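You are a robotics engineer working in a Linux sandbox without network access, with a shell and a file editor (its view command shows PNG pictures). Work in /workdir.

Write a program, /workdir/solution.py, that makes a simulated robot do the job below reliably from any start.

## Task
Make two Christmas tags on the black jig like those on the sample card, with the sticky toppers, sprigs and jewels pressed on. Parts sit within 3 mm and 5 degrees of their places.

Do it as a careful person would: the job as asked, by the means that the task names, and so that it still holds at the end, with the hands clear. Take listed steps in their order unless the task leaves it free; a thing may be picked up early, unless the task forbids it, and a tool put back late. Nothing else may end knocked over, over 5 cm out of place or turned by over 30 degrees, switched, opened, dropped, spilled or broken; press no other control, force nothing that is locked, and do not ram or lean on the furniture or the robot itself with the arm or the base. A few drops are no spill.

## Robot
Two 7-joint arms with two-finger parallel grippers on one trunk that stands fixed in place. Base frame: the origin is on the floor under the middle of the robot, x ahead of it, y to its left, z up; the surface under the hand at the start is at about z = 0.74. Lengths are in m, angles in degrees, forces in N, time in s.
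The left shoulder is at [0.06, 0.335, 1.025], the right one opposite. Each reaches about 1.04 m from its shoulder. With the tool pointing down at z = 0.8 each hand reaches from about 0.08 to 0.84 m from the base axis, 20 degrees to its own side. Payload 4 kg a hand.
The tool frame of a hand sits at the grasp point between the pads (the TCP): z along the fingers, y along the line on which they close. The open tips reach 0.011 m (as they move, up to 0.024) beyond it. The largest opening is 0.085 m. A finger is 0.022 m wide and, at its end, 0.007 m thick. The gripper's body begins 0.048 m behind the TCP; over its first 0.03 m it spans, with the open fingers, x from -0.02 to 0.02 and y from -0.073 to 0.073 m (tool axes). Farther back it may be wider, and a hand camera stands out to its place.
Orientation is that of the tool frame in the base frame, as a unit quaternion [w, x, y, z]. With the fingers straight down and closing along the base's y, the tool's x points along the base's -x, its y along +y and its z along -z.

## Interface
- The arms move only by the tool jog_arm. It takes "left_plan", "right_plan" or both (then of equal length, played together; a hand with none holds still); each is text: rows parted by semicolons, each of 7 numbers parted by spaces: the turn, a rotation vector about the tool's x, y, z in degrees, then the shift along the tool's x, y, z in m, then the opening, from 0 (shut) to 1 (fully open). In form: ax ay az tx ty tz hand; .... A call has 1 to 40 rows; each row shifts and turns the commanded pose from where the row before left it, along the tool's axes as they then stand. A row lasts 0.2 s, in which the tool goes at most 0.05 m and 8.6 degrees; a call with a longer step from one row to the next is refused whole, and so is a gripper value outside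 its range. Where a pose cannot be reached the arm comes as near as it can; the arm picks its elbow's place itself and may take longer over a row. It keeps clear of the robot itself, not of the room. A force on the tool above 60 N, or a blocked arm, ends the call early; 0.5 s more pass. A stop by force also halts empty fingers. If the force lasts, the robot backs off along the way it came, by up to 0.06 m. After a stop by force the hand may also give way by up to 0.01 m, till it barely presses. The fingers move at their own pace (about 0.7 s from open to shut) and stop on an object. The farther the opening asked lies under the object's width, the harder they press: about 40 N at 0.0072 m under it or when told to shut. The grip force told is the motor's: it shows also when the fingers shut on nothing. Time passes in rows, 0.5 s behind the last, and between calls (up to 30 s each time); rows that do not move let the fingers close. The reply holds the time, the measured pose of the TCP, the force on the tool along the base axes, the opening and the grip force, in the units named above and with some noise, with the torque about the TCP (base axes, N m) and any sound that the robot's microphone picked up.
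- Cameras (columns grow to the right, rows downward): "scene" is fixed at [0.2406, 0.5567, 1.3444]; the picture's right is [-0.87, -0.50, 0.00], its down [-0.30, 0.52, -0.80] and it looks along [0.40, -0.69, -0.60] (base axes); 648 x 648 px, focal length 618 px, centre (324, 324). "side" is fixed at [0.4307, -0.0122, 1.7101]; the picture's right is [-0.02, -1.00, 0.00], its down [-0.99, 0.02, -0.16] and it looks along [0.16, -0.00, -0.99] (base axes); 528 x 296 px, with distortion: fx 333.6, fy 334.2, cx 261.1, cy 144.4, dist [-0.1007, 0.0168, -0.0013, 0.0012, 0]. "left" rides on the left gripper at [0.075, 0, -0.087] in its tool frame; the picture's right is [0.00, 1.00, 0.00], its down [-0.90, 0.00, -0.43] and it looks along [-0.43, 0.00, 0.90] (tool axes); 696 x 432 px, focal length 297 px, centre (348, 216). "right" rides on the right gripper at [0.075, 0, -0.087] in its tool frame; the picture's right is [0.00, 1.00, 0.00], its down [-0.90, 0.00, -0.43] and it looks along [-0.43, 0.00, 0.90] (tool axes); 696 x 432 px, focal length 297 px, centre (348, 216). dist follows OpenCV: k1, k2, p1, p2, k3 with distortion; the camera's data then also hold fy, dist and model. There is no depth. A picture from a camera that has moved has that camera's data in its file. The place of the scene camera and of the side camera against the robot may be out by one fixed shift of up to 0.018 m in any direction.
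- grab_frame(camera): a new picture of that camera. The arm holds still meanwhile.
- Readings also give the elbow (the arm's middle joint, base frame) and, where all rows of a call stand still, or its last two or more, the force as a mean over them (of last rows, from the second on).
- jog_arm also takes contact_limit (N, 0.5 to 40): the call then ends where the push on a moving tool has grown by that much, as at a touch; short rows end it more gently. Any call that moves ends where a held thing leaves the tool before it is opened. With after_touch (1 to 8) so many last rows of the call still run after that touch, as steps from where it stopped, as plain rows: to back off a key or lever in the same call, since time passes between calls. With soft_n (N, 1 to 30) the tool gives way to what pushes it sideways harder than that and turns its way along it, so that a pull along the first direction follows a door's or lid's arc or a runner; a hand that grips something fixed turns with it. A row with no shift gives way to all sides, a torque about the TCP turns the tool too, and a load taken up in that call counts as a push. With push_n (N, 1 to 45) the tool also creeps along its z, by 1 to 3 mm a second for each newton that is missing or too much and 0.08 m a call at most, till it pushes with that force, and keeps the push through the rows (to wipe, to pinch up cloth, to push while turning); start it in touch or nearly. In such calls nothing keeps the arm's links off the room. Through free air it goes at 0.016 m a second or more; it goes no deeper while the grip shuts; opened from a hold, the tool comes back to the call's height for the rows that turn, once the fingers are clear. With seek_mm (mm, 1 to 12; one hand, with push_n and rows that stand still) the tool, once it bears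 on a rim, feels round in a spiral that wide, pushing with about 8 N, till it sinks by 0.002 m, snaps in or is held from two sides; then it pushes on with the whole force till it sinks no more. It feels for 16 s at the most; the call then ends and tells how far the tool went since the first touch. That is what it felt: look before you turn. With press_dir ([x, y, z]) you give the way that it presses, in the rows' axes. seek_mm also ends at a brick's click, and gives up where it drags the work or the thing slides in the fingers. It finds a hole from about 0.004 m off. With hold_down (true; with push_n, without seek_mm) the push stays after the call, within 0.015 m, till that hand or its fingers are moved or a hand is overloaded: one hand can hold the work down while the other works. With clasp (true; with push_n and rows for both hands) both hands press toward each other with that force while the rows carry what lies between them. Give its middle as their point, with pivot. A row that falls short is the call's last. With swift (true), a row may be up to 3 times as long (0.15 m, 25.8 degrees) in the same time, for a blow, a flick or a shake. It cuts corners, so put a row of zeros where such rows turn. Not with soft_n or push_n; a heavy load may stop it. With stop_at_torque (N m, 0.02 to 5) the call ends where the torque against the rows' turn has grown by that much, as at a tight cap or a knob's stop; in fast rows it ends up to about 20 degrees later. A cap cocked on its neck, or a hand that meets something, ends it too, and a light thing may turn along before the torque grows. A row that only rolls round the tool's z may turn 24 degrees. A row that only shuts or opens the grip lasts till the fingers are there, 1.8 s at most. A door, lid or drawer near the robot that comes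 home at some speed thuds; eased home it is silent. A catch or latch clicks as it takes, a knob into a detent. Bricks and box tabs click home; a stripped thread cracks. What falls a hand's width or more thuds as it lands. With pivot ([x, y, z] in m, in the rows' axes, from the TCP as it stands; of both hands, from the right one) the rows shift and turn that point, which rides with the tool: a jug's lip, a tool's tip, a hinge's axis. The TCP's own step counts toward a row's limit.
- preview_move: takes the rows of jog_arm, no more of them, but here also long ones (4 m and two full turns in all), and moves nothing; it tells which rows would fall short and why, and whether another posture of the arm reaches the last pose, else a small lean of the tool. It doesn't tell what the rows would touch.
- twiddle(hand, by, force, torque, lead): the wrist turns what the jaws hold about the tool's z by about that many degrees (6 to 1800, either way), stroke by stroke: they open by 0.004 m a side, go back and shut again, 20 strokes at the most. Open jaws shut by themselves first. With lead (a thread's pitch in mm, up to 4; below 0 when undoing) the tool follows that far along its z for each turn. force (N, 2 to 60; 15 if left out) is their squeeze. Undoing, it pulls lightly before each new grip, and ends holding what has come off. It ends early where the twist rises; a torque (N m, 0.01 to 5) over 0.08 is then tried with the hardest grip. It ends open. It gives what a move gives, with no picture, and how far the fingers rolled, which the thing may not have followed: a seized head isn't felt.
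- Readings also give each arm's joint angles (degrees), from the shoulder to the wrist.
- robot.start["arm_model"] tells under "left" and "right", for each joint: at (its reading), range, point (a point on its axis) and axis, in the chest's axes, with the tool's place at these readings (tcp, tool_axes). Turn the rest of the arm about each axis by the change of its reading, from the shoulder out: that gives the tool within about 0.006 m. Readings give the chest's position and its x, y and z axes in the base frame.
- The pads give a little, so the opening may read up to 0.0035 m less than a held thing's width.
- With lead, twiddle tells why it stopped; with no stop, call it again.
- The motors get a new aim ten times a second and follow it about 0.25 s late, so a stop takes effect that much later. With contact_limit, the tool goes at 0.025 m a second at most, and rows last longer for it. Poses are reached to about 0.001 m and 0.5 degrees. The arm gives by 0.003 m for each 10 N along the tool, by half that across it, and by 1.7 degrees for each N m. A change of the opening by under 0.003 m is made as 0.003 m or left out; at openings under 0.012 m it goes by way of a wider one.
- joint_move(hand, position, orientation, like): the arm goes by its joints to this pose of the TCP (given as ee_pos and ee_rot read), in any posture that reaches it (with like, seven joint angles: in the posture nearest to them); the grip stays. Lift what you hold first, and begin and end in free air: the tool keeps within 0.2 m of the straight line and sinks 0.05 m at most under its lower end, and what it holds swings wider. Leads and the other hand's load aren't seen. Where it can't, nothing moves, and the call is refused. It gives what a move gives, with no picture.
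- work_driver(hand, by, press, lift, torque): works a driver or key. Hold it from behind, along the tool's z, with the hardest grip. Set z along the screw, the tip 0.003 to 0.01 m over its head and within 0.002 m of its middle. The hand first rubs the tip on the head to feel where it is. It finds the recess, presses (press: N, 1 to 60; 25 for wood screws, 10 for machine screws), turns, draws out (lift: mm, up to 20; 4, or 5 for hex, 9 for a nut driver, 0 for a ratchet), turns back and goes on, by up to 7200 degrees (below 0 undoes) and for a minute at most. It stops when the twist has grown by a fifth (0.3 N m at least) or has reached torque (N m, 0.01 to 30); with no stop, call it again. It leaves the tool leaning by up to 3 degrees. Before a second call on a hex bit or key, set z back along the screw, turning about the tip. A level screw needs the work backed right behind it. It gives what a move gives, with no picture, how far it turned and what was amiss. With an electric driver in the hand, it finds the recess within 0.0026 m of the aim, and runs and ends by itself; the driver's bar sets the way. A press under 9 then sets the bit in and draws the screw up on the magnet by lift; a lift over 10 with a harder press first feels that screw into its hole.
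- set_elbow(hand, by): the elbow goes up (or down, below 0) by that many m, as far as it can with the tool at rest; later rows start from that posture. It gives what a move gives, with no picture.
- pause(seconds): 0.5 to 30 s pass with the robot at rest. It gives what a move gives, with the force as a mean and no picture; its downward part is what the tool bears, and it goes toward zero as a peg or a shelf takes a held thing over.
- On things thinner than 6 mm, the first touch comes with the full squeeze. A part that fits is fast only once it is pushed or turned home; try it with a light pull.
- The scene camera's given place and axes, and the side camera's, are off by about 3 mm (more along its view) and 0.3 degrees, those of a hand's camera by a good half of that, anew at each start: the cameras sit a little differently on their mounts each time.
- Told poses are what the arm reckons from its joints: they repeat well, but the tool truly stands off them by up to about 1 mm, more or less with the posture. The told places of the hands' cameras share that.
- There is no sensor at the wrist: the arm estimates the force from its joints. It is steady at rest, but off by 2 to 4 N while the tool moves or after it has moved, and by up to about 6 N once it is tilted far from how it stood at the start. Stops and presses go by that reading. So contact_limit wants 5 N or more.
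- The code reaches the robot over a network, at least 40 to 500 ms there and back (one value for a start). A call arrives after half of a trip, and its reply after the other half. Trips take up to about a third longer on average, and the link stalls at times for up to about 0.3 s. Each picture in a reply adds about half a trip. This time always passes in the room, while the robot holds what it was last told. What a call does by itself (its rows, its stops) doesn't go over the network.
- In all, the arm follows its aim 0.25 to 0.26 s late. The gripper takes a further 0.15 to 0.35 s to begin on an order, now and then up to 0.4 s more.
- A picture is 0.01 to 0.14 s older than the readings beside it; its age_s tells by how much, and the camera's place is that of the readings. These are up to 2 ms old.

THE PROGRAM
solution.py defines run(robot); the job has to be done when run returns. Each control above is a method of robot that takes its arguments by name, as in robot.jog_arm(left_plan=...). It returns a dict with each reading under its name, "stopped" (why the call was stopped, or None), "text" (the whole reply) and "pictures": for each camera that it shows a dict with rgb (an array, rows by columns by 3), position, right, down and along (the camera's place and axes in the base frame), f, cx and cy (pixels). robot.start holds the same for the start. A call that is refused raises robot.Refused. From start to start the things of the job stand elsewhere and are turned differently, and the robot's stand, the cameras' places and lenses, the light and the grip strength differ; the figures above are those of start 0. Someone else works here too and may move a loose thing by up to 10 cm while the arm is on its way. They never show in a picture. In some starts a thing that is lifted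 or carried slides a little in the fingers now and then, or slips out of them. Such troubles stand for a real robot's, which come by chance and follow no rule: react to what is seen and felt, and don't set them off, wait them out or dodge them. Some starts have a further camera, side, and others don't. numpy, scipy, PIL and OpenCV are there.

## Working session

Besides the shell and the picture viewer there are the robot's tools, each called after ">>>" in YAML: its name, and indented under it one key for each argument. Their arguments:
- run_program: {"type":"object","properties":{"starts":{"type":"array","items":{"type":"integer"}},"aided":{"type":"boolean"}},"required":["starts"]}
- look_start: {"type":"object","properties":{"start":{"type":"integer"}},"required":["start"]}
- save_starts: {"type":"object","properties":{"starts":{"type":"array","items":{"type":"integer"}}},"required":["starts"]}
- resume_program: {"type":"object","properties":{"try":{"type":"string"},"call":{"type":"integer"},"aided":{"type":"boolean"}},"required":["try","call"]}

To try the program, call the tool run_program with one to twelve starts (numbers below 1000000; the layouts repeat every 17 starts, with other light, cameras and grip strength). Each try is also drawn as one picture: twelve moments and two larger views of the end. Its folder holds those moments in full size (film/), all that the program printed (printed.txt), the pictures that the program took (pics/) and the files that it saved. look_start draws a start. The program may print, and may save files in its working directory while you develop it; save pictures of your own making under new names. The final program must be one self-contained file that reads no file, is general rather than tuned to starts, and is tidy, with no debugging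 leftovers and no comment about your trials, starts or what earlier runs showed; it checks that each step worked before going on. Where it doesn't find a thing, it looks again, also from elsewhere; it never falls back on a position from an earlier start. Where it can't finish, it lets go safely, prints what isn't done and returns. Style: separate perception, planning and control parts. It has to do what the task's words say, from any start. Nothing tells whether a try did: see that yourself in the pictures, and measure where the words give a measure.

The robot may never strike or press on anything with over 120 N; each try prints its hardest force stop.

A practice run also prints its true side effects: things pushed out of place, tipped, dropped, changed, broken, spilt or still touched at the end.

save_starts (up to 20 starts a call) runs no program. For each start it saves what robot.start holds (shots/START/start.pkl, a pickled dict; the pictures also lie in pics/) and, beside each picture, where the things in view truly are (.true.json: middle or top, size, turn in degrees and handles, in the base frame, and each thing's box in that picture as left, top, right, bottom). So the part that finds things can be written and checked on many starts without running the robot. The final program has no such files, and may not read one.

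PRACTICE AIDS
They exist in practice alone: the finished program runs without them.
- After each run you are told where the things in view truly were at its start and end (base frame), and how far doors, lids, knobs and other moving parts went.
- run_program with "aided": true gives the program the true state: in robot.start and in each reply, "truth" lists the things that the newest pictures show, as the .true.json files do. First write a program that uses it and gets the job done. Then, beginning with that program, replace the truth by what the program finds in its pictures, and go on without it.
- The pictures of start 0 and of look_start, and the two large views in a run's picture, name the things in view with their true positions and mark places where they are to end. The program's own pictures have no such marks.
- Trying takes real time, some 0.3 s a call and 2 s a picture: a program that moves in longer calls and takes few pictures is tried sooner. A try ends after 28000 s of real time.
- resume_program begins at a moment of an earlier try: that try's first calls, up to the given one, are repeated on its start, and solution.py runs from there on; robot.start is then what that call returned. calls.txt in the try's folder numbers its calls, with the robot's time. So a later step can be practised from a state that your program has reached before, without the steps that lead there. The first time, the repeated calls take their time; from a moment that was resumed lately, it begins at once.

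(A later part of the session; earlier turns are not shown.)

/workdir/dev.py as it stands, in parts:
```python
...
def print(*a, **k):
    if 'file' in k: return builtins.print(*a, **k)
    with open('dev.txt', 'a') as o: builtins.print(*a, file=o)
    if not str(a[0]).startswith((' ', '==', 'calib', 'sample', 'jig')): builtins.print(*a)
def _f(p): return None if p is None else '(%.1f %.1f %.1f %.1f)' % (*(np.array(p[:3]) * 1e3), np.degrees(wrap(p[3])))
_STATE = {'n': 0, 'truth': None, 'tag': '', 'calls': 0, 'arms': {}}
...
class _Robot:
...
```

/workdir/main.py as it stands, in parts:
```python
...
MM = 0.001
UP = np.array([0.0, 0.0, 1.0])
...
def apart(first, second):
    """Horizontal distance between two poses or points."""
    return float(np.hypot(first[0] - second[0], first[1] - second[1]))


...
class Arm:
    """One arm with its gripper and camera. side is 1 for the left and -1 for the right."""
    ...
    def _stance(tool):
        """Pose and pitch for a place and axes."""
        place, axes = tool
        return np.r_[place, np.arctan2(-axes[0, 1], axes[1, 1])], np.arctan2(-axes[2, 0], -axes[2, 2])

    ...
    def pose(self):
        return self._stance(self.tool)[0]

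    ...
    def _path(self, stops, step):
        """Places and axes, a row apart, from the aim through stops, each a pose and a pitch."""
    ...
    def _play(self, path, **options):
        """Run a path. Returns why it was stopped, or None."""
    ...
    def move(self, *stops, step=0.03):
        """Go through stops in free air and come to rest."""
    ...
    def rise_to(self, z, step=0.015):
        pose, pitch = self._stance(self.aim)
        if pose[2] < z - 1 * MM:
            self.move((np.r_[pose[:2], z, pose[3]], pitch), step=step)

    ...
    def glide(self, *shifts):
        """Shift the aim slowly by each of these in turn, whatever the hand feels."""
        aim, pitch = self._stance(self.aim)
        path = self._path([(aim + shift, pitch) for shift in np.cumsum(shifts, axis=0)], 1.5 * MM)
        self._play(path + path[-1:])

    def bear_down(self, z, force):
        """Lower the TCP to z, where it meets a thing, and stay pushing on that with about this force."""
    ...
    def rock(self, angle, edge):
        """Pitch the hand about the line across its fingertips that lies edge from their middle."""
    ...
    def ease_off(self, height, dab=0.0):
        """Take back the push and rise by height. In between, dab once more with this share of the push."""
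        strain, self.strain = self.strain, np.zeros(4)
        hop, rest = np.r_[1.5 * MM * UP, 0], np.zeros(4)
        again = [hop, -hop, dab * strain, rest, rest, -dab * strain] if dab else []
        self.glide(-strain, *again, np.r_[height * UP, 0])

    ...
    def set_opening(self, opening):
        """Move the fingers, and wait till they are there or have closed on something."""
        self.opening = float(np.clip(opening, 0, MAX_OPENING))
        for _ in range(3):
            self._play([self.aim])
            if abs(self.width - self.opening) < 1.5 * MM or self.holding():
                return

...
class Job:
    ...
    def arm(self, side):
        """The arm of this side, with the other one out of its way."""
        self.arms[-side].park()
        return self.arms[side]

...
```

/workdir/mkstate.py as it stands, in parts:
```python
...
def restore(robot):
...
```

View /workdir/tmp/m.png

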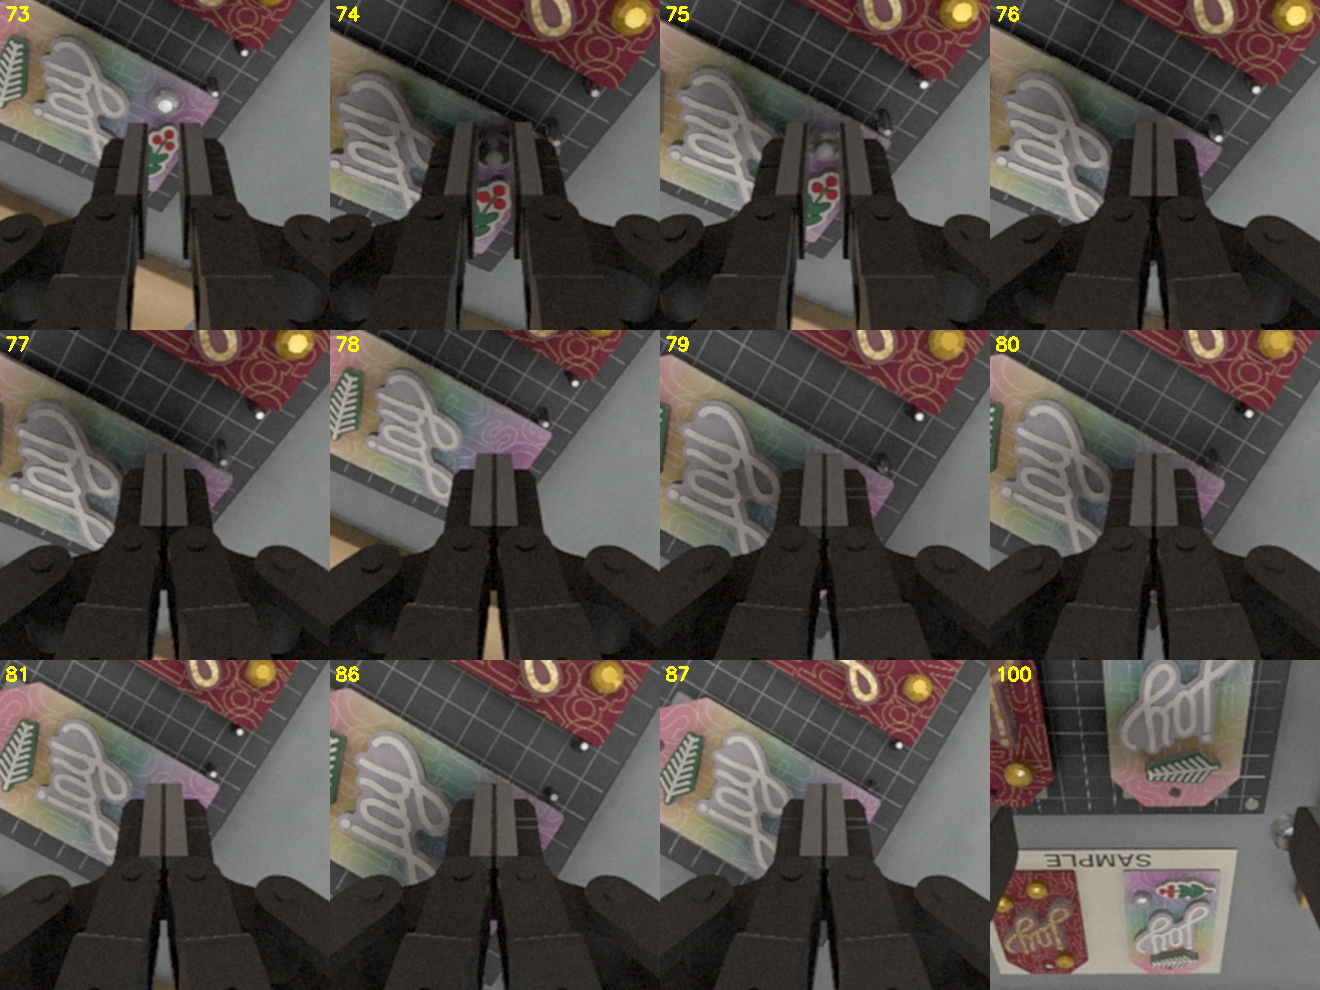

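```bash
cd /workdir && awk '/== fir sprig on the rainbow tag PRESS 0/{f=1} f{print; n++} n>48{exit}' runs/078_start13/dev.txt | cut -c1-170; echo; awk '/== fir sprig on the rainbow tag PRESS/{f=1} f{print; n++} n>22{exit}' runs/078_start30/dev.txt | cut -c1-170; grep -l -i "cling\|rock\|peel" tmp/x*.py | tr '\n' ' '; cat mkstate.py
```

```text
== fir sprig on the rainbow tag PRESS 0 (706.1 -27.4 758.0 7.8) t 1379.3 cpu 402 call 699
      track v213 fir sprig rel (0.7 -3.3 0.0 -1.3) abs (706.9 -31.3 758.0 6.7) q 0.40 TRUE 706 -28 z758 yaw 8 tilt 0
   press F [0.2 1.4 6. ] calls 1 dz -0.4 (710.1 -37.8 788.0 111.5) pitch -9 w 0.0 call 705
    followed v215 -0.25 TRUE 705 -28 z758 yaw 8 tilt 0
      track v216 fir sprig rel (-1.3 3.3 0.0 2.2) abs (705.2 -28.1 758.0 8.8) q 0.17 TRUE 705 -28 z758 yaw 8 tilt 0
   press F [0.  0.6 8.4] calls 2 dz -0.3 (709.8 -37.4 788.1 111.8) pitch -9 w 0.0 call 714
fir sprig CLING followed v218 -0.25 TRUE 704 -28 z762 yaw 8 tilt 3
      track v219 fir sprig rel (2.6 3.5 0.0 -3.2) abs (709.1 -27.5 758.0 3.5) q 0.23 TRUE 708 -29 z763 yaw 8 tilt 4
   press F [-1.4  0.2  9.6] calls 1 dz 4.7 (710.3 -38.1 793.1 111.4) pitch -9 w 0.0 call 723
fir sprig CLING followed v221 -0.25 TRUE 709 -30 z763 yaw 8 tilt 4
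      track v222 fir sprig rel (-5.8 -4.2 0.0 -11.6) abs (701.7 -36.1 758.0 -4.9) q -0.11 TRUE 704 -29 z758 yaw 8 tilt 0
   press F [-1.   0.4  8.5] calls 2 dz -0.2 (709.8 -37.4 788.2 111.5) pitch -9 w 0.0 call 734
    followed v224 -0.25 TRUE 704 -29 z758 yaw 8 tilt 0
      track v225 fir sprig rel (-1.2 2.3 0.0 -1.0) abs (705.5 -29.1 758.0 5.6) q 0.27 TRUE 704 -29 z758 yaw 8 tilt 0
   press F [-1.8 -0.9  8. ] calls 1 dz -0.5 (709.7 -36.8 787.9 111.5) pitch -9 w 0.0 call 742
    followed v227 -0.25 TRUE 704 -29 z758 yaw 8 tilt 0
      track v228 fir sprig rel (6.1 -7.8 0.0 -18.9) abs (713.9 -38.3 758.0 -12.2) q -0.50 TRUE 704 -29 z758 yaw 8 tilt 0
   press F [ 1.4 -0.7  7.9] calls 1 dz -0.3 (709.7 -36.8 788.1 111.7) pitch -9 w 0.0 call 751
    followed v230 -0.25 TRUE 704 -29 z758 yaw 8 tilt 0
      track v231 fir sprig rel (-1.5 2.9 0.0 -0.9) abs (705.1 -28.5 758.0 5.8) q 0.29 TRUE 704 -29 z758 yaw 8 tilt 0
   press F [ 1.5 -2.6  7.3] calls 2 dz -0.4 (709.9 -36.6 788.0 111.8) pitch -9 w 0.0 call 760
    followed v233 -0.25 TRUE 704 -29 z758 yaw 7 tilt 0
      track v234 fir sprig rel (-6.1 -4.6 0.0 6.1) abs (701.4 -36.6 758.0 12.7) q -0.30 TRUE 704 -29 z758 yaw 7 tilt 0
   press F [-0.9 -1.2  9.9] calls 2 dz -0.4 (710.0 -37.0 788.0 111.7) pitch -9 w 0.0 call 770
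    followed v236 -0.25 TRUE 704 -29 z758 yaw 7 tilt 0
      track v237 fir sprig rel (-1.1 2.5 0.0 -2.4) abs (705.5 -28.9 758.0 4.3) q 0.28 TRUE 704 -29 z758 yaw 7 tilt 0
   press F [-0.1 -2.   7.9] calls 1 dz -0.4 (709.7 -36.6 788.0 111.7) pitch -9 w 0.0 call 778
    followed v239 -0.25 TRUE 704 -29 z758 yaw 7 tilt 0
      track v240 fir sprig rel (-5.5 -3.1 0.0 -8.1) abs (701.8 -35.0 758.0 -1.4) q -0.17 TRUE 704 -29 z758 yaw 7 tilt 0
fir sprig on the rainbow tag: it clung to the fingers
== white topper on the rainbow tag PRESS 0 (671.0 -30.6 758.0 -0.1) t 1501.0 cpu 405 call 786
      track v241 white topper rel (-1.2 -0.9 0.0 -0.5) abs (669.7 -32.0 758.0 -0.8) q 0.57 TRUE 670 -32 z758 yaw 0 tilt 0
   press F [ 1.9 -0.8  5.3] calls 2 dz -0.4 (679.1 -32.6 787.5 -0.9) pitch 3 w 0.0 call 794
    followed v243 -0.12 TRUE 670 -31 z758 yaw 0 tilt 0
      track v244 white topper rel (-0.2 0.9 0.0 0.5) abs (669.5 -31.0 758.0 -0.2) q 0.56 TRUE 670 -31 z758 yaw 0 tilt 0
      track v245 rainbow tag rel (-1.1 0.8 0.0 0.0) abs (674.5 -30.6 756.0 0.0) q 0.91 freez 1.6 TRUE 674 -31 z756 yaw 0 tilt 0
      track v245 white topper rel (-0.1 -0.4 0.0 -0.2) abs (669.6 -31.1 758.0 -0.3) q 0.67 TRUE 670 -31 z758 yaw 0 tilt 0
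== fir sprig on the rainbow tag PRESS 1 (704.9 -27.4 758.0 7.9) t 1522.5 cpu 406 call 802
      track v246 rainbow tag rel (-0.3 0.8 0.0 -0.2) abs (675.3 -30.6 756.0 -0.2) q 0.97 freez 1.6 TRUE 674 -31 z756 yaw 0 tilt 0
      track v246 fir sprig rel (-1.2 0.1 0.0 0.0) abs (704.5 -27.5 758.0 7.7) q 0.88 TRUE 704 -28 z758 yaw 8 tilt 0
      track v247 fir sprig rel (0.5 -0.3 0.0 -1.3) abs (705.0 -27.7 758.0 6.4) q 0.49 TRUE 704 -28 z758 yaw 8 tilt 0
   press F [ 0.8 -0.3  5. ] calls 2 dz -0.4 (707.8 -34.2 788.0 111.4) pitch -9 w 0.0 call 811
    followed v249 -0.25 TRUE 704 -28 z758 yaw 8 tilt 0
      track v250 fir sprig rel (0.1 -0.3 0.0 -0.4) abs (705.1 -28.0 758.0 6.0) q 0.39 TRUE 704 -28 z758 yaw 8 tilt 0
      track v251 rainbow tag rel (-0.5 0.9 0.0 -0.0) abs (675.1 -30.5 756.0 -0.0) q 0.98 freez 1.8 TRUE 674 -31 z756 yaw 0 tilt 0
      track v251 fir sprig rel (-1.1 0.0 0.0 0.0) abs (704.4 -27.4 758.0 7.8) q 0.86 TRUE 704 -28 z758 yaw 8 tilt 0
== berry sprig on the rainbow tag PRESS 0 (633.3 -22.2 758.0 0.1) t 1548.7 cpu 408 call 819
      track v252 berry sprig rel (-1.0 0.9 0.0 -0.2) abs (633.7 -22.5 758.0 0.3) q 0.91 TRUE 633 -23 z758 yaw 0 tilt 0
   press F [ 0.6 -0.8  5.9] calls 2 dz -0.2 (633.7 -22.2 786.8 105.7) pitch -0 w 0.0 call 826

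== fir sprig on the rainbow tag PRESS 2 (705.4 -27.9 758.0 8.3) t 1000.6 cpu 161 call 566
      track v139 rainbow tag rel (0.6 0.9 0.0 0.1) abs (675.9 -31.3 756.0 0.2) q 0.98 freez 1.9 TRUE 674 -31 z756 yaw 0 tilt 0
      track v140 rainbow tag rel (-0.7 0.6 0.0 -0.2) abs (674.7 -31.6 756.0 -0.1) q 0.97 freez 0.7 TRUE 674 -31 z756 yaw 0 tilt 0
      track v140 fir sprig rel (0.1 -0.1 0.0 0.2) abs (705.5 -28.5 758.0 8.3) q 0.88 TRUE 705 -28 z758 yaw 8 tilt 0
      track v141 fir sprig rel (0.5 -3.2 0.0 0.2) abs (706.5 -31.6 758.0 8.5) q 0.30 TRUE 705 -28 z758 yaw 8 tilt 0
fir sprig on the rainbow tag: it is not seen where it was laid
== fir sprig on the rainbow tag PRESS 3 (705.4 -28.4 758.0 8.0) t 1010.5 cpu 162 call 574
      track v142 rainbow tag rel (-0.2 0.6 0.0 0.1) abs (675.1 -31.7 756.0 0.2) q 0.97 freez 1.6 TRUE 674 -31 z756 yaw 0 tilt 0
      track v142 fir sprig rel (-0.4 -0.0 0.0 0.2) abs (705.4 -28.3 758.0 8.6) q 0.90 TRUE 705 -28 z758 yaw 8 tilt 0
      track v143 fir sprig rel (0.1 -0.0 0.0 0.2) abs (705.5 -28.3 758.0 8.8) q 0.33 TRUE 705 -28 z758 yaw 8 tilt 0
fir sprig on the rainbow tag: it is not seen where it was laid
== fir sprig on the rainbow tag PRESS 4 (705.8 -28.3 758.0 8.3) t 1020.5 cpu 163 call 580
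      track v144 rainbow tag rel (0.3 1.0 0.0 0.1) abs (675.7 -31.2 756.0 0.2) q 0.98 freez 1.4 TRUE 674 -31 z756 yaw 0 tilt 0
      track v144 fir sprig rel (-0.4 0.1 0.0 0.0) abs (706.0 -27.8 758.0 8.3) q 0.90 TRUE 705 -28 z758 yaw 8 tilt 0
      track v145 fir sprig rel (-0.1 -0.2 0.0 -0.2) abs (705.9 -28.0 758.0 8.1) q 0.36 TRUE 705 -28 z758 yaw 8 tilt 0
fir sprig on the rainbow tag: it is not seen where it was laid
== fir sprig on the rainbow tag PRESS 5 (706.3 -27.8 758.0 8.3) t 1030.8 cpu 163 call 586
      track v146 rainbow tag rel (0.0 1.0 0.0 0.1) abs (675.4 -31.2 756.0 0.2) q 0.98 freez 1.4 TRUE 674 -31 z756 yaw 0 tilt 0
      track v146 fir sprig rel (-0.4 -0.0 0.0 0.2) abs (705.7 -27.9 758.0 8.6) q 0.91 TRUE 705 -28 z758 yaw 8 tilt 0
      track v147 fir sprig rel (-0.5 -0.6 0.0 2.5) abs (705.2 -28.5 758.0 11.1) q 0.36 TRUE 705 -28 z758 yaw 8 tilt 0
fir sprig on the rainbow tag: it is not seen where it was laid
== fir sprig on the rainbow tag PRESS 6 (706.1 -27.8 758.0 8.3) t 1041.3 cpu 164 call 592
      track v148 rainbow tag rel (0.0 0.7 0.0 0.0) abs (675.4 -31.6 756.0 0.1) q 0.99 freez 1.6 TRUE 674 -31 z756 yaw 0 tilt 0
tmp/x28.py tmp/x35.py """print code that rebuilds the Job after prepare, from a run's dev.txt and tasks.pkl"""
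import sys,re,pickle,numpy as np
run=sys.argv[1]; txt=open(f'/workdir/runs/{run}/dev.txt').read()
num=lambda s:[float(x) for x in s.split()]
cal={m[1]:(float(m[2]),num(m[3]),num(m[4])) for m in re.finditer(r'calib (\w+) h (\S+) mount \[(.*?)\] gains \[(.*?)\]',txt)}
jig=num(re.findall(r'calib .* jig \((.*?)\)',txt)[-1]); card=num(re.search(r'sample card \((.*?)\)',txt)[1])
tasks=[(n,np.round(p,5).tolist()) for n,p,_ in pickle.load(open(f'/workdir/runs/{run}/tasks.pkl','rb'))]
print(f'''
def restore(robot):
    job = Job(robot); P = lambda p: np.r_[np.array(p[:3]) * MM, np.radians(p[3])]
    job.jig, job.card = P({jig}), P({card})
    for arm in job.arms.values():
        h, mount, gains = {cal}[arm.name]
        arm.set_height(h * MM); arm.mount_error = np.array(mount) * MM; arm.gains = np.array(gains); arm.opening = min(arm.width, MAX_OPENING)
    parts = {{p.shape.name: p for p in TAGS + sum(TRIMMINGS.values(), [])}}
    for name, place in {tasks}:
        part = parts[name.split(' on ')[0]]
        if ' on ' in name: job.tasks.append(Task(part, base, np.array(place), compose(base.sample, place)))
        else:
            base = Task(part, None, np.array(place), compose(job.card, SAMPLE_TAGS[part.shape])); job.tasks.append(base)
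    return job
''')
```

```bash
cd /workdir && awk '/== gold jewel on the burgundy tag LAY/{f=1} f{print; n++} n>37{exit}' runs/078_start1/dev.txt | cut -c1-170;  awk '/== gold jewel on the burgundy tag PRESS/{f=1} f{print; n++} n>24{exit}' runs/078_start1/dev.txt | cut -c1-170; grep sample runs/078_start*/dev.txt | grep -v card | cut -c1-200
```

```text
== gold jewel on the burgundy tag LAY 0 (656.5 -3.9 758.0 -0.4) t 314.1 cpu 50 call 192
      tri (633.5 -134.6 759.5 8.2) q ['1.00', '1.00']
   approach v51 (632.2 -134.9 762.0 8.2) -> (631.9 -134.5 762.0 8.2) grip (0.0 0.0 25.3 -18.0) pitch 0 spin 0 off 0.0 gap 3.5 TRUE 633 -136 z762 yaw 9 tilt 0
   grasp True call 209 want 11.9 got 11.5 force 17.3 at (632.2 -134.0 786.5 -9.4)
   seized clear 0.3 pitch 0
      track v52 burgundy tag rel (-0.8 -0.2 0.0 -0.2) abs (624.4 -17.2 756.0 0.0) q 0.94 freez 0.0 TRUE 625 -19 z756 yaw 0 tilt 0
      held v52 slide (0.5 0.5 0.0 0.0) abs (656.9 -3.2 768.6 -0.5) q 0.76 TRUE 658 -4 z769 yaw 1 tilt 0
      touch (to 776.5) (656.3 -2.7 782.3 -17.7) [-0.4, -0.1, 0.6]
      track v53 burgundy tag rel (-0.4 -0.4 0.0 -0.3) abs (624.9 -17.4 756.0 -0.0) q 0.95 freez 0.2 TRUE 626 -19 z756 yaw 0 tilt 0
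      held v53 slide (0.7 0.4 0.0 0.0) abs (656.6 -2.9 757.8 -0.1) q 0.79 TRUE 657 -4 z758 yaw 1 tilt 0
      track v54 burgundy tag rel (-0.5 -0.7 0.0 -0.5) abs (624.8 -17.8 756.0 -0.3) q 0.95 freez -0.4 TRUE 626 -18 z756 yaw 0 tilt 0
      track v54 gold jewel rel (0.2 1.2 0.0 0.0) abs (656.9 -2.6 758.0 -0.3) q 1.00 TRUE 657 -4 z758 yaw 1 tilt 0
== gold jewel on the burgundy tag LAY 0 (584.2 -11.6 758.0 -0.3) t 357.8 cpu 57 call 222
      tri (687.3 -124.9 760.4 8.2) q ['1.00', '1.00']
   approach v57 (687.0 -125.3 762.0 8.2) -> (686.5 -126.1 762.0 8.2) grip (-2.0 -0.3 25.3 9.0) pitch 0 spin 0 off 0.0 gap 3.5 TRUE 687 -126 z762 yaw 9 tilt 0
   grasp True call 235 want 11.9 got 12.0 force 18.0 at (684.9 -126.8 787.4 17.1)
   seized clear 1.2 pitch 0
      track v58 burgundy tag rel (-0.5 -0.7 0.0 -0.4) abs (624.8 -17.8 756.0 -0.1) q 0.96 freez -0.1 TRUE 626 -18 z756 yaw 0 tilt 0
      held v58 slide (0.8 0.5 0.0 0.0) abs (584.7 -11.4 769.0 -0.1) q 0.47 TRUE 585 -13 z769 yaw 1 tilt 0
      touch (to 777.4) (581.7 -12.3 783.1 8.3) [-1.9, -0.7, 1.0]
      track v59 burgundy tag rel (-0.7 -0.8 0.0 -0.8) abs (624.6 -17.9 756.0 -0.5) q 0.94 freez -0.3 TRUE 626 -18 z756 yaw 0 tilt 0
      held v59 slide (0.9 0.5 0.0 0.0) abs (584.2 -11.3 757.7 -0.6) q 0.72 TRUE 585 -13 z758 yaw 0 tilt 0
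      track v60 burgundy tag rel (-0.7 -0.5 0.0 -0.4) abs (624.6 -17.5 756.0 -0.1) q 0.96 freez 0.5 TRUE 626 -18 z756 yaw 0 tilt 0
      track v60 gold jewel rel (-0.2 -0.3 0.0 0.0) abs (583.8 -11.7 758.0 -0.1) q 1.00 TRUE 585 -13 z758 yaw 0 tilt 0
== gold jewel on the burgundy tag LAY 0 (596.1 -34.5 758.0 -0.1) t 394.0 cpu 64 call 249
      tri (741.4 -117.6 761.9 8.2) q ['0.97', '1.00']
   approach v63 (741.3 -116.8 762.0 8.2) -> (741.3 -117.8 762.0 8.2) grip (-5.3 -2.7 25.3 27.0) pitch 0 spin 324 off 0.0 gap 3.5 TRUE 742 -118 z762 yaw 9 tilt 0
   grasp True call 264 want 12.0 got 11.5 force 17.0 at (735.3 -118.0 786.6 -0.9)
   seized clear 0.4 pitch 0
      track v64 burgundy tag rel (-0.7 -1.4 0.0 -0.4) abs (624.6 -18.4 756.0 -0.2) q 0.93 freez 0.7 TRUE 626 -18 z756 yaw 0 tilt 0
      held v64 slide (-0.5 -0.2 0.0 0.0) abs (595.4 -35.0 768.4 0.1) q 0.40 TRUE 596 -36 z768 yaw 37 tilt 0
      touch (to 776.6) (591.5 -37.1 782.8 27.0) [-1.7, 0.1, 0.3]
      track v65 burgundy tag rel (-0.7 0.0 0.0 -0.4) abs (624.5 -17.1 756.0 -0.2) q 0.95 freez 0.7 TRUE 625 -18 z756 yaw 0 tilt 0
      held v65 slide (0.2 0.5 0.0 0.0) abs (596.7 -33.6 758.2 0.1) q 0.32 TRUE 597 -35 z758 yaw 37 tilt 0
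      track v66 burgundy tag rel (-0.7 0.0 0.0 -0.3) abs (624.6 -17.1 756.0 -0.0) q 0.96 freez -0.2 TRUE 625 -18 z756 yaw 0 tilt 0
      track v66 gold jewel rel (0.8 -1.3 0.0 0.0) abs (596.9 -35.4 758.0 -0.0) q 1.00 TRUE 598 -36 z758 yaw 37 tilt 0
      track v67 burgundy tag rel (-0.2 0.8 0.0 -0.2) abs (625.1 -16.2 756.0 -0.0) q 0.95 freez -0.4 TRUE 625 -18 z756 yaw 0 tilt 0
      track v67 gold jewel rel (0.5 -2.2 0.0 0.0) abs (597.2 -35.5 758.0 -0.0) q 1.00 TRUE 598 -36 z758 yaw 37 tilt 0
== gold jewel on the burgundy tag PRESS 0 (596.7 -33.2 758.0 -0.0) t 559.0 cpu 81 call 368
      track v94 gold jewel rel (-0.1 0.1 0.0 0.0) abs (597.3 -35.0 758.0 -0.0) q 1.00 TRUE 598 -36 z758 yaw 37 tilt 0
   press F [0.1 0.1 5.3] calls 2 dz -1.5 (594.2 -36.7 785.3 30.3) pitch -0 w 10.8 call 377
    followed v96 -0.12 TRUE 597 -36 z758 yaw 38 tilt 0
      track v97 gold jewel rel (-1.0 0.1 0.0 0.0) abs (596.3 -34.9 758.0 -0.0) q 1.00 TRUE 597 -36 z758 yaw 38 tilt 0
      track v98 burgundy tag rel (-1.9 -0.2 0.0 -0.3) abs (623.4 -17.2 756.0 -0.0) q 0.94 freez -0.3 TRUE 624 -18 z756 yaw 0 tilt 0
      track v98 gold jewel rel (0.8 -1.4 0.0 0.0) abs (595.7 -35.6 758.0 -0.0) q 1.00 TRUE 597 -36 z758 yaw 38 tilt 0
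      track v99 burgundy tag rel (-1.7 0.9 0.0 -0.1) abs (623.6 -16.1 756.0 0.1) q 0.93 freez 0.1 TRUE 624 -18 z756 yaw 0 tilt 0
      track v99 gold jewel rel (0.7 -2.4 0.0 0.0) abs (595.9 -35.6 758.0 0.1) q 1.00 TRUE 597 -36 z758 yaw 38 tilt 0
== gold jewel on the burgundy tag PRESS 0 (583.0 -10.2 758.0 0.1) t 587.2 cpu 81 call 387
      track v100 gold jewel rel (-0.9 0.4 0.0 0.0) abs (582.8 -11.3 758.0 -0.1) q 1.00 TRUE 583 -13 z758 yaw 1 tilt 0
   press F [-1.4 -1.3  4.3] calls 1 dz -1.3 (582.8 -11.4 785.5 14.8) pitch -0 w 10.3 call 394
    followed v102 0.00 TRUE 583 -13 z758 yaw 1 tilt 0
      track v103 gold jewel rel (-0.1 -0.5 0.0 0.0) abs (582.7 -11.8 758.0 -0.1) q 1.00 TRUE 583 -13 z758 yaw 1 tilt 0
      track v104 burgundy tag rel (-2.0 -0.0 0.0 -0.1) abs (623.3 -17.1 756.0 0.1) q 0.93 freez -0.4 TRUE 624 -18 z756 yaw 0 tilt 0
      track v104 gold jewel rel (-0.2 -0.4 0.0 0.0) abs (582.5 -11.5 758.0 0.1) q 1.00 TRUE 583 -13 z758 yaw 1 tilt 0
== gold jewel on the burgundy tag PRESS 0 (655.1 -2.9 758.0 0.1) t 606.3 cpu 82 call 402
      track v105 gold jewel rel (-1.8 0.7 0.0 0.0) abs (655.1 -1.9 758.0 -0.3) q 1.00 TRUE 656 -3 z758 yaw 2 tilt 0
   press F [0.  0.2 5.1] calls 2 dz -1.5 (654.3 -1.9 785.3 -15.6) pitch -0 w 10.3 call 409
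    followed v107 0.12 TRUE 656 -3 z758 yaw 2 tilt 0
      track v108 gold jewel rel (0.4 -0.1 0.0 0.0) abs (655.5 -2.0 758.0 -0.3) q 1.00 TRUE 656 -3 z758 yaw 2 tilt 0
      track v109 burgundy tag rel (-1.3 -0.4 0.0 0.1) abs (624.0 -17.4 756.0 0.3) q 0.95 freez -0.2 TRUE 625 -18 z756 yaw 1 tilt 0
      track v109 gold jewel rel (-0.1 1.3 0.0 0.0) abs (655.8 -1.8 758.0 0.3) q 1.00 TRUE 656 -3 z758 yaw 2 tilt 0
== gold topper on the burgundy tag PRESS 0 (620.0 -17.2 758.0 -0.8) t 624.0 cpu 82 call 417
      track v110 gold topper rel (-1.0 0.7 0.0 0.8) abs (619.6 -16.4 758.0 -0.4) q 0.74 TRUE 621 -18 z758 yaw 1 tilt 0
runs/078_start1/dev.txt:sample v7 gold t(-4.0 0.2 -1.1) gold j(31.9 14.2 0.0) gold j(-40.6 6.0 0.0) gold j(-28.4 -17.0 0.0)
runs/078_start1/dev.txt:sample v12 berry (-40.8 8.5 -0.1) fir sp(30.9 3.3 7.7) white (-4.0 0.1 -0.2) silver(-30.9 -17.8 0.0)
runs/078_start10/dev.txt:sample v7 gold t(-4.1 0.3 -1.3) gold j(31.4 14.2 0.0) gold j(-40.7 6.1 0.0) gold j(-28.5 -17.2 0.0)
runs/078_start10/dev.txt:sample v12 berry (-40.9 8.3 -0.1) fir sp(30.7 3.2 7.9) white (-4.3 -0.0 -0.3) silver(-31.1 -18.1 0.0)
runs/078_start13/dev.txt:sample v7 gold t(-4.0 0.3 -1.3) gold j(32.0 14.0 0.0) gold j(-40.5 6.1 0.0) gold j(-28.3 -17.1 0.0)
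runs/078_start13/dev.txt:sample v12 berry (-41.8 8.3 0.2) fir sp(30.4 3.2 7.8) white (-4.8 -0.1 -0.1) silver(-31.4 -17.8 0.0)
runs/078_start27/dev.txt:sample v7 gold t(-4.1 0.3 -1.3) gold j(31.4 14.2 0.0) gold j(-40.5 6.0 0.0) gold j(-28.5 -17.0 0.0)
runs/078_start27/dev.txt:sample v12 berry (-41.0 8.3 0.0) fir sp(30.8 3.2 7.7) white (-4.2 -0.1 -0.2) silver(-31.1 -18.2 0.0)
runs/078_start30/dev.txt:sample v7 gold t(-4.3 0.3 -1.1) gold j(31.4 14.1 0.0) gold j(-40.5 6.1 0.0) gold j(-28.4 -17.1 0.0)
runs/078_start30/dev.txt:sample v12 berry (-41.1 8.3 0.0) fir sp(30.7 3.3 8.2) white (-4.1 -0.0 -0.1) silver(-31.0 -17.8 0.0)
runs/078_start4/dev.txt:sample v7 gold t(-4.3 0.3 -1.2) gold j(-41.1 6.1 0.0) gold j(31.1 14.1 0.0) gold j(-29.0 -17.1 0.0)
runs/078_start4/dev.txt:sample v12 berry (-40.9 8.4 -0.0) fir sp(30.6 3.2 8.0) white (-4.2 -0.0 -0.0) silver(-30.8 -18.0 0.0)
```

```bash
cd /workdir && cat tmp/x35.py | cut -c1-220; echo ------; cat tmp/x28.py | cut -c1-200 | head -50; sed -n 318,335p runs/078_start13/calls.txt | cut -c1-120; ls runs | tr '\n' ' ' | cut -c1-2500
```

```text
H = (0.0001, 0.0004)
def run(robot):
    robot = LogRobot(robot); arm = mkarm(robot, -1, H[0]); arm.opening = .0083
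    def show(what):
        ts = truth(robot, arm); u = near(ts, 'gold jewel', arm.pose); tag = near(ts, 'thick', arm.pose)
        print(what, _f(arm.pose), 'w %.1f g %.1f' % (arm.width * 1e3, arm.reading['right_grip_force']), 'jewel', ft(u), 'tag', ft(tag), (arm.reading['stopped'] or '')[:50])
        return u['foot_top_z'][0] < .7595 and u['tilt'] < 3
    home = arm.pose; home[2] = .758 + .0065 + .024
    arm.glide([0, 0, .7895 - arm.pose[2], 0]); show('level')
    arm.set_opening(0); show('shut')
    for roll in (15, -15, 24, -24, 15, -15):
        arm.move((home + [0, 0, .003, 0], 0)); arm.bear_down(home[2], 7); arm.rock(np.radians(roll), .003); arm.ease_off(.0045)
        if show('rock %d' % roll): break
------
H = (0.0001, 0.0004)
PROFILES = {'A': [(5, 1.5, 6), (0, 1.5, 0), (-4.5, 1.5, 1)], 'B': [(3.5, 1.5, 1), (0, 1.5, 0), (-4.5, 1.5, 1)], 'C': [(8, 1.5, 6), (0, 1.5, 0), (-4.5, 1.5, 1)]}
def run(robot):
    robot = LogRobot(robot); arm = mkarm(robot, -1, H[0]); arm.PUSH_LEAN = .28; count = collections.Counter()
    arm.travel(np.array([.54, -.017, .86, 0])); tag, parts = on_tag(robot, arm, None); plans = plans_for(arm, tag, parts)
    for p, t in zip(plans, parts): p.yaw = tpose(t)[3] + p.spin
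    places = [relative(tpose(tag), tpose(t)) for t in parts]
    to_table(robot, arm, tag, (.385, -.04)); tag, now = on_tag(robot, arm, None); print(ft(tag), len(now)); ZT[0] = tag['foot_top_z'][1]
    state_ = [None] * 4; log = open('detail.txt', 'a')
    for r in range(36):
        name = 'ABC'[r % 3]; arm.rise_to(.80); tag, now = on_tag(robot, arm, None)
        for k in range(4):
            ts = truth(robot, arm); tag = near(ts, 'thick', arm.pose); t = near(ts, parts[k]['name'], compose(zpose(tag), places[k]))
            if t is None or t['tilt'] > 2 or apart(t['centre'], compose(zpose(tag), places[k])) > .009: print('lost', k, r, ft(t)); print(sorted(count.items(), key=str)); return
            fs, w = vpress(robot, arm, t, -.2, PROFILES[name]); u = near(truth(robot, arm), t['name'], t['centre'])
            if u['foot_top_z'][0] > ZT[0] + .0015 or u['tilt'] > 2:
                count[name, key(t)[5:], 'CLING'] += 1; print('CLING', r, k, fs, w, file=log, flush=True)
                for roll in (15, -15, 24, -24, 15, -15):
                    a = aimp(arm); z = ZT[0] + PARTS[key(t)].shape.height + .024; arm.opening = 0; arm.bear_down(z, 7); arm.rock(np.radians(roll), .003 if k else .011); arm.ease_off(.005)
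                    u = near(truth(robot, arm), t['name'], t['centre']); play(arm, [a + [0, 0, .001, 0]])
                    if u['foot_top_z'][0] < ZT[0] + .0015 and u['tilt'] < 2: break
                state_[k] = None; continue
            ok, up, p0 = grip_test(robot, arm, u, plans[k]); count[name, key(t)[5:], 'was %s' % state_[k], ok if up else 'nogrip'] += 1
            print(r, name, k, state_[k], ok, up, fs, w, file=log, flush=True); state_[k] = ok
            if ok and (r // 3) % 2: state_[k] = not peel(robot, arm, u, p0)
            put_back(arm, p0, plans[k].grip.width)
    for item in sorted(count.items(), key=str): print(*item)
318 504.4 s grab_frame
319 507.1 s jog_arm
320 507.2 s grab_frame
321 508.5 s jog_arm
322 508.6 s grab_frame
323 511.3 s jog_arm
324 512.1 s jog_arm
325 514.2 s jog_arm
326 515.6 s jog_arm
327 517.2 s jog_arm
328 517.3 s grab_frame
329 520.0 s jog_arm
330 520.2 s grab_frame
331 521.5 s jog_arm
332 521.6 s grab_frame
333 524.3 s jog_arm
334 525.1 s jog_arm
335 527.4 s jog_arm
002_start0 003_start0 004_start11 005_start11 006_start11 007_start0 008_start0 009_start1 009_start2 009_start3 009_start4 010_start4 011_start4 012_start1 012_start3 013_start1 013_start3 014_start1 015_start1 016_start1 017_start1 018_start1 019_start1 020_start1 021_start1 022_start1 022_start3 023_start1 024_start1 025_start1 026_start1 027_start1 028_start1 029_start1 030_start3 031_start3 032_start3 033_start3 034_start3 035_start3 036_start3 037_start3 038_start3 039_start10 039_start5 039_start6 039_start7 039_start8 039_start9 040_start3 041_start13 041_start5 041_start7 041_start8 042_start5 043_start5 044_start5 045_start5 046_start5 047_start5 048_start5 049_start5 049_start8 050_start5 051_start5 052_start5 053_start5 054_start17 054_start18 054_start19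 054_start20 054_start21 054_start22 054_start23 054_start26 055_start17 056_start17 057_start17 058_start17 059_start17 060_start17 061_start17 062_start17 063_start17 064_start24 064_start25 065_start27 065_start28 065_start29 065_start30 066_start27 066_start30 067_start27 068_start27 069_start30 070_start27 070_start30 071_start27 071_start30 072_start27 073_start31 073_start32 073_start33 074_start31 075_start31 076_start33 077_start33 078_start1 078_start10 078_start13 078_start27 078_start30 078_start4 
```

```bash
cd /workdir && cat > tmp/x60.py <<'EOF'
import collections
def run(robot):
    raw = robot; job = restore(_Robot(robot)); arm = job.arms[1]; arm.opening = 0
    Arm.bear_down = _bd
    def state():
        ts = raw.grab_frame(camera='left')['truth']
        t = min((t for t in ts if 'silver jewel' in t['name']), key=lambda t: apart(t['centre'], arm.pose))
        return t
    def ft(t): return '%d %d z%d tilt %d yaw %d' % (round(t['centre'][0]*1e3), round(t['centre'][1]*1e3), round(t['foot_top_z'][0]*1e3), t['tilt'], t['yaw'])
    yaw = arm.pose[3]; top = .758 + .0065 + .024
    def play(stops, step=2 * MM): p = arm._path(stops, step); arm._play(p + p[-1:])
    def twist(a):
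        aim, pitch = arm._stance(arm.aim); play([(aim + [0, 0, 0, np.radians(a)], pitch)])
    def rollx(a):
        place, axes = arm.aim; piv = np.array([0, np.sign(a) * .003, .024]); path = []
        for k in np.linspace(0, np.radians(a), 6)[1:]:
            ax = axes @ Rotation.from_rotvec([k, 0, 0]).as_matrix(); path.append((place + (axes - ax) @ piv, ax))
        arm._play(path)
        arm._play([(place + (axes - ax) @ piv + UP * z, ax) for z in (.002, .004, .006, .008, .010)]); arm.strain = np.zeros(4)
        arm._play([(place + UP * .010, axes @ Rotation.from_rotvec([k, 0, 0]).as_matrix()) for k in np.linspace(np.radians(a), 0, 5)[1:]])
    M = collections.OrderedDict()
    M['hard20'] = (20, lambda: None)
    M['twist40'] = (9, lambda: twist(40))
    M['rock-15e0'] = (9, lambda: arm.rock(np.radians(-15), 0))
    M['open8'] = (9, lambda: arm.set_opening(.012))
    M['slide'] = (15, lambda: arm.glide([.002, 0, 0, 0], [-.004, 0, 0, 0], [.002, 0, 0, 0]))
    M['rollx15'] = (9, lambda: rollx(15))
    M['rock-24F16'] = (16, lambda: arm.rock(np.radians(-24), .003))
    names = list(M); k = 0; t = state(); print('start', ft(t), _f(arm.pose)); stuck = True; xy = arm.pose[:2].copy()
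    for it in range(40):
        if stuck: name = names[k % len(names)]; force, act = M[name]; k += 1
        else: name, force, act = 'make', 7.5, lambda: None
        arm.move((np.r_[xy, top + .004, yaw], 0), step=.008); arm.set_opening(0)
        try: arm.bear_down(top, force)
        except Trouble as e: print(e)
        f = arm.reading['left_wrist_force']; act(); f2 = arm.reading['left_wrist_force']; arm.ease_off(.0045); arm.rise_to(arm.pose[2] + .004)
        t = state(); stuck = t['foot_top_z'][0] > .7605
        print(it, name, 'STUCK' if stuck else 'free', ft(t), f, f2, _f(arm.pose), 'call', _STATE['calls'])
        if not stuck:
            if t['tilt'] > 3 or apart(t['centre'], (.644, -.05)) > .008: print('lost'); break
            xy = np.array(t['centre'][:2]) + np.random.uniform(-1, 1, 2) * 1.5 * MM + [.0015, -.0015]
EOF
(cat main.py dev.py; ./py mkstate.py 078_start13; cat tmp/x60.py) > solution.py; ./py -c "import solution"
```

```text
(no output)
```

>>> resume_program:
  try: "078_start13"
  call: 322
  aided: true

```text
start 13: the program ran to its end; ended at 845 s after 257 calls; force stops 0; side effects: none; picture: runs/079_start13/film.png
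truly, at the start (base frame, m): thick rainbow tag middle [0.748, 0.144, 0.763], turned -92.0 degrees; white joy topper middle [0.597, 0.115, 0.765], turned -92.0 degrees; fir sprig middle [0.781, 0.071, 0.765], turned -92.0 degrees; berry sprig middle [0.726, 0.072, 0.765], turned -92.0 degrees; silver jewel middle [0.671, 0.073, 0.765], turned -92.0 degrees; thick burgundy tag middle [0.707, -0.312, 0.763], turned -92.0 degrees; gold joy topper middle [0.558, -0.274, 0.765], turned -92.0 degrees; gold jewel middle [0.744, -0.241, 0.765], turned -92.0 degrees; gold jewel middle [0.689, -0.239, 0.765], turned -92.0 degrees; gold jewel middle [0.634, -0.237, 0.765], turned -92.0 degrees; burgundy trimmings board middle [0.643, -0.277, 0.751], turned -92.0 degrees; red album page middle [0.659, 0.28, 0.757], turned -90.0 degrees; letter s block middle [0.645, -0.39, 0.752], turned -85.0 degrees; rainbow trimmings board middle [0.682, 0.113, 0.751], turned -92.0 degrees; gold album cover middle [0.745, 0.28, 0.757], turned -90.0 degrees; letter r block middle [0.645, -0.455, 0.752], turned -88.0 degrees
truly, at the end (base frame, m): thick rainbow tag middle [0.674, -0.032, 0.757], turned -91.0 degrees; white joy topper middle [0.67, -0.032, 0.76], turned -91.0 degrees; fir sprig middle [0.704, -0.029, 0.761], turned -83.0 degrees; berry sprig middle [0.633, -0.023, 0.761], turned -91.0 degrees; silver jewel middle [0.645, -0.048, 0.761], turned 17.0 degrees; thick burgundy tag middle [0.675, -0.117, 0.757], turned -90.0 degrees; gold joy topper middle [0.672, -0.117, 0.76], turned -90.0 degrees; gold jewel middle [0.646, -0.135, 0.761], turned -89.0 degrees; gold jewel middle [0.634, -0.111, 0.761], turned -90.0 degrees; gold jewel middle [0.707, -0.102, 0.761], turned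 -89.0 degrees; rainbow trimmings board middle [0.682, 0.113, 0.751], turned -92.0 degrees; sample card middle [0.835, -0.075, 0.745], turned -90.0 degrees; burgundy trimmings board middle [0.643, -0.277, 0.751], turned -92.0 degrees; red album page middle [0.659, 0.28, 0.757], turned -90.0 degrees; letter s block middle [0.645, -0.39, 0.752], turned -85.0 degrees; letter r block middle [0.645, -0.455, 0.752], turned -88.0 degrees
ee 645 -48 z758 tilt 0 yaw 17 [0.6, -0.5, 6.3] [0.6, -0.5, 6.3] (645.6 -48.4 794.9 120.4) call 97
18 make free 645 -47 z758 tilt 0 yaw 17 [-1.8, 1.5, 9.7] [-1.8, 1.5, 9.7] (647.6 -49.8 794.5 120.4) call 103
19 make free 645 -48 z758 tilt 0 yaw 17 [-1.1, 0.2, 8.8] [-1.1, 0.2, 8.8] (646.2 -48.8 794.3 120.4) call 108
20 make free 645 -48 z758 tilt 0 yaw 17 [0.6, 0.7, 5.4] [0.6, 0.7, 5.4] (645.4 -48.2 796.8 120.4) call 114
21 make free 645 -47 z758 tilt 0 yaw 17 [-0.1, -0.2, 8.0] [-0.1, -0.2, 8.0] (648.1 -49.2 797.6 120.4) call 120
22 make free 645 -47 z758 tilt 0 yaw 17 [-0.3, -0.6, 6.4] [-0.3, -0.6, 6.4] (646.7 -47.4 796.4 120.4) call 125
23 make free 645 -47 z758 tilt 0 yaw 17 [-1.0, 0.7, 8.0] [-1.0, 0.7, 8.0] (645.8 -49.7 797.6 120.4) call 130
24 make free 645 -47 z758 tilt 0 yaw 17 [-1.2, 0.0, 6.3] [-1.2, 0.0, 6.3] (646.0 -49.0 797.4 120.4) call 135
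25 make free 645 -47 z758 tilt 0 yaw 17 [-1.4, -0.9, 8.0] [-1.4, -0.9, 8.0] (646.6 -49.1 796.9 120.4) call 140
26 make free 645 -47 z758 tilt 0 yaw 17 [1.2, 0.1, 6.5] [1.2, 0.1, 6.5] (646.6 -50.1 797.1 120.4) call 145
27 make free 646 -48 z758 tilt 0 yaw 17 [0.2, 0.4, 7.9] [0.2, 0.4, 7.9] (645.8 -49.7 796.0 120.4) call 151
28 make free 645 -48 z758 tilt 0 yaw 17 [1.0, -0.8, 8.2] [1.0, -0.8, 8.2] (647.2 -48.7 796.8 120.4) call 156
29 make free 645 -48 z758 tilt 0 yaw 17 [0.3, 0.2, 7.8] [0.3, 0.2, 7.8] (645.5 -49.0 796.3 120.4) call 161
30 make free 645 -48 z758 tilt 0 yaw 17 [0.0, -0.5, 8.4] [0.0, -0.5, 8.4] (646.6 -50.1 795.9 120.4) call 167
31 make free 645 -48 z758 tilt 0 yaw 17 [0.0, -0.9, 6.6] [0.0, -0.9, 6.6] (647.8 -47.9 796.5 120.4) call 172
32 make free 645 -48 z758 tilt 0 yaw 17 [1.3, 0.0, 7.3] [1.3, 0.0, 7.3] (645.6 -50.4 795.7 120.4) call 177
33 make free 645 -47 z758 tilt 0 yaw 17 [1.0, -0.3, 7.4] [1.0, -0.3, 7.4] (646.1 -48.9 796.3 120.4) call 182
34 make free 645 -47 z758 tilt 0 yaw 17 [-1.2, 0.1, 6.7] [-1.2, 0.1, 6.7] (648.1 -49.9 795.0 120.4) call 187
35 make free 645 -47 z758 tilt 0 yaw 17 [-0.8, 0.5, 9.1] [-0.8, 0.5, 9.1] (645.0 -48.9 795.4 120.4) call 193
36 make free 645 -47 z758 tilt 0 yaw 17 [-0.8, -0.9, 8.0] [-0.8, -0.9, 8.0] (647.4 -48.8 796.2 120.4) call 198
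37 make STUCK 645 -47 z764 tilt 5 yaw 17 [0.2, -0.6, 6.3] [0.2, -0.6, 6.3] (646.6 -49.5 795.0 120.4) call 203
38 rollx15 free 645 -48 z758 tilt 0 yaw 17 [-0.7, -1.0, 7.4] [0.9, -0.5, -0.3] (645.1 -48.8 798.2 120.4) call 211
39 make free 645 -48 z758 tilt 0 yaw 17 [0.5, -0.2, 6.0] [0.5, -0.2, 6.0] (646.6 -49.6 794.9 120.4) call 216
```

```bash
cd /workdir && head -20 runs/079_start13/dev.txt | cut -c1-160
```

```text
start 644 -49 z792 tilt 0 yaw 16 (646.6 -51.9 822.7 120.5)
0 hard20 STUCK 644 -49 z764 tilt 5 yaw 17 [-0.6, 0.6, 16.9] [-0.6, 0.6, 16.9] (646.4 -51.7 795.7 120.5) call 5
1 twist40 free 643 -49 z758 tilt 0 yaw 17 [-1.0, -0.4, 10.0] [2.4, 1.5, 10.5] (645.7 -52.0 796.4 160.4) call 12
2 make free 643 -49 z758 tilt 0 yaw 17 [0.8, -0.6, 6.8] [0.8, -0.6, 6.8] (643.7 -49.3 796.7 120.5) call 17
3 make free 643 -49 z758 tilt 0 yaw 16 [0.9, 0.9, 9.4] [0.9, 0.9, 9.4] (643.6 -50.2 795.7 120.5) call 23
4 make free 643 -49 z758 tilt 0 yaw 16 [-0.7, 0.3, 7.2] [-0.7, 0.3, 7.2] (644.3 -49.4 795.3 120.5) call 28
5 make free 643 -49 z758 tilt 0 yaw 16 [0.7, 1.2, 6.9] [0.7, 1.2, 6.9] (643.9 -50.6 795.1 120.5) call 33
6 make free 643 -49 z758 tilt 0 yaw 16 [0.3, 1.2, 8.3] [0.3, 1.2, 8.3] (644.0 -51.4 794.9 120.5) call 38
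7 make STUCK 644 -49 z763 tilt 4 yaw 16 [-1.2, 1.4, 8.3] [-1.2, 1.4, 8.3] (643.7 -49.3 794.5 120.5) call 43
8 rock-15e0 STUCK 644 -50 z764 tilt 15 yaw 17 [-0.1, 1.8, 10.1] [0.3, -0.1, 9.1] (641.0 -43.6 795.6 120.4) call 50
9 open8 STUCK 649 -46 z765 tilt 6 yaw 17 [0.1, 1.0, 7.8] [1.9, 0.4, 0.5] (643.7 -49.4 796.2 120.5) call 56
10 slide free 645 -48 z758 tilt 0 yaw 17 [-0.7, 0.5, 12.8] [-0.7, 0.5, 13.0] (643.8 -48.8 795.6 120.4) call 62
11 make free 645 -48 z758 tilt 0 yaw 17 [0.0, 0.2, 7.5] [0.0, 0.2, 7.5] (647.1 -49.3 796.2 120.4) call 67
12 make free 645 -48 z758 tilt 0 yaw 17 [-0.8, 1.0, 6.5] [-0.8, 1.0, 6.5] (646.7 -51.1 795.4 120.5) call 72
13 make free 645 -48 z758 tilt 0 yaw 17 [-1.1, 0.2, 6.4] [-1.1, 0.2, 6.4] (644.7 -50.4 795.0 120.4) call 77
14 make free 645 -48 z758 tilt 0 yaw 17 [-1.6, 0.5, 7.4] [-1.6, 0.5, 7.4] (647.8 -49.4 795.1 120.4) call 82
15 make free 645 -47 z758 tilt 0 yaw 17 [0.4, -0.2, 8.1] [0.4, -0.2, 8.1] (646.5 -50.4 795.1 120.4) call 87
16 make free 645 -47 z758 tilt 0 yaw 17 [0.8, 0.4, 6.6] [0.8, 0.4, 6.6] (644.9 -49.5 794.9 120.4) call 92
17 make free 645 -48 z758 tilt 0 yaw 17 [0.6, -0.5, 6.3] [0.6, -0.5, 6.3] (645.6 -48.4 794.9 120.4) call 97
18 make free 645 -47 z758 tilt 0 yaw 17 [-1.8, 1.5, 9.7] [-1.8, 1.5, 9.7] (647.6 -49.8 794.5 120.4) call 103
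```

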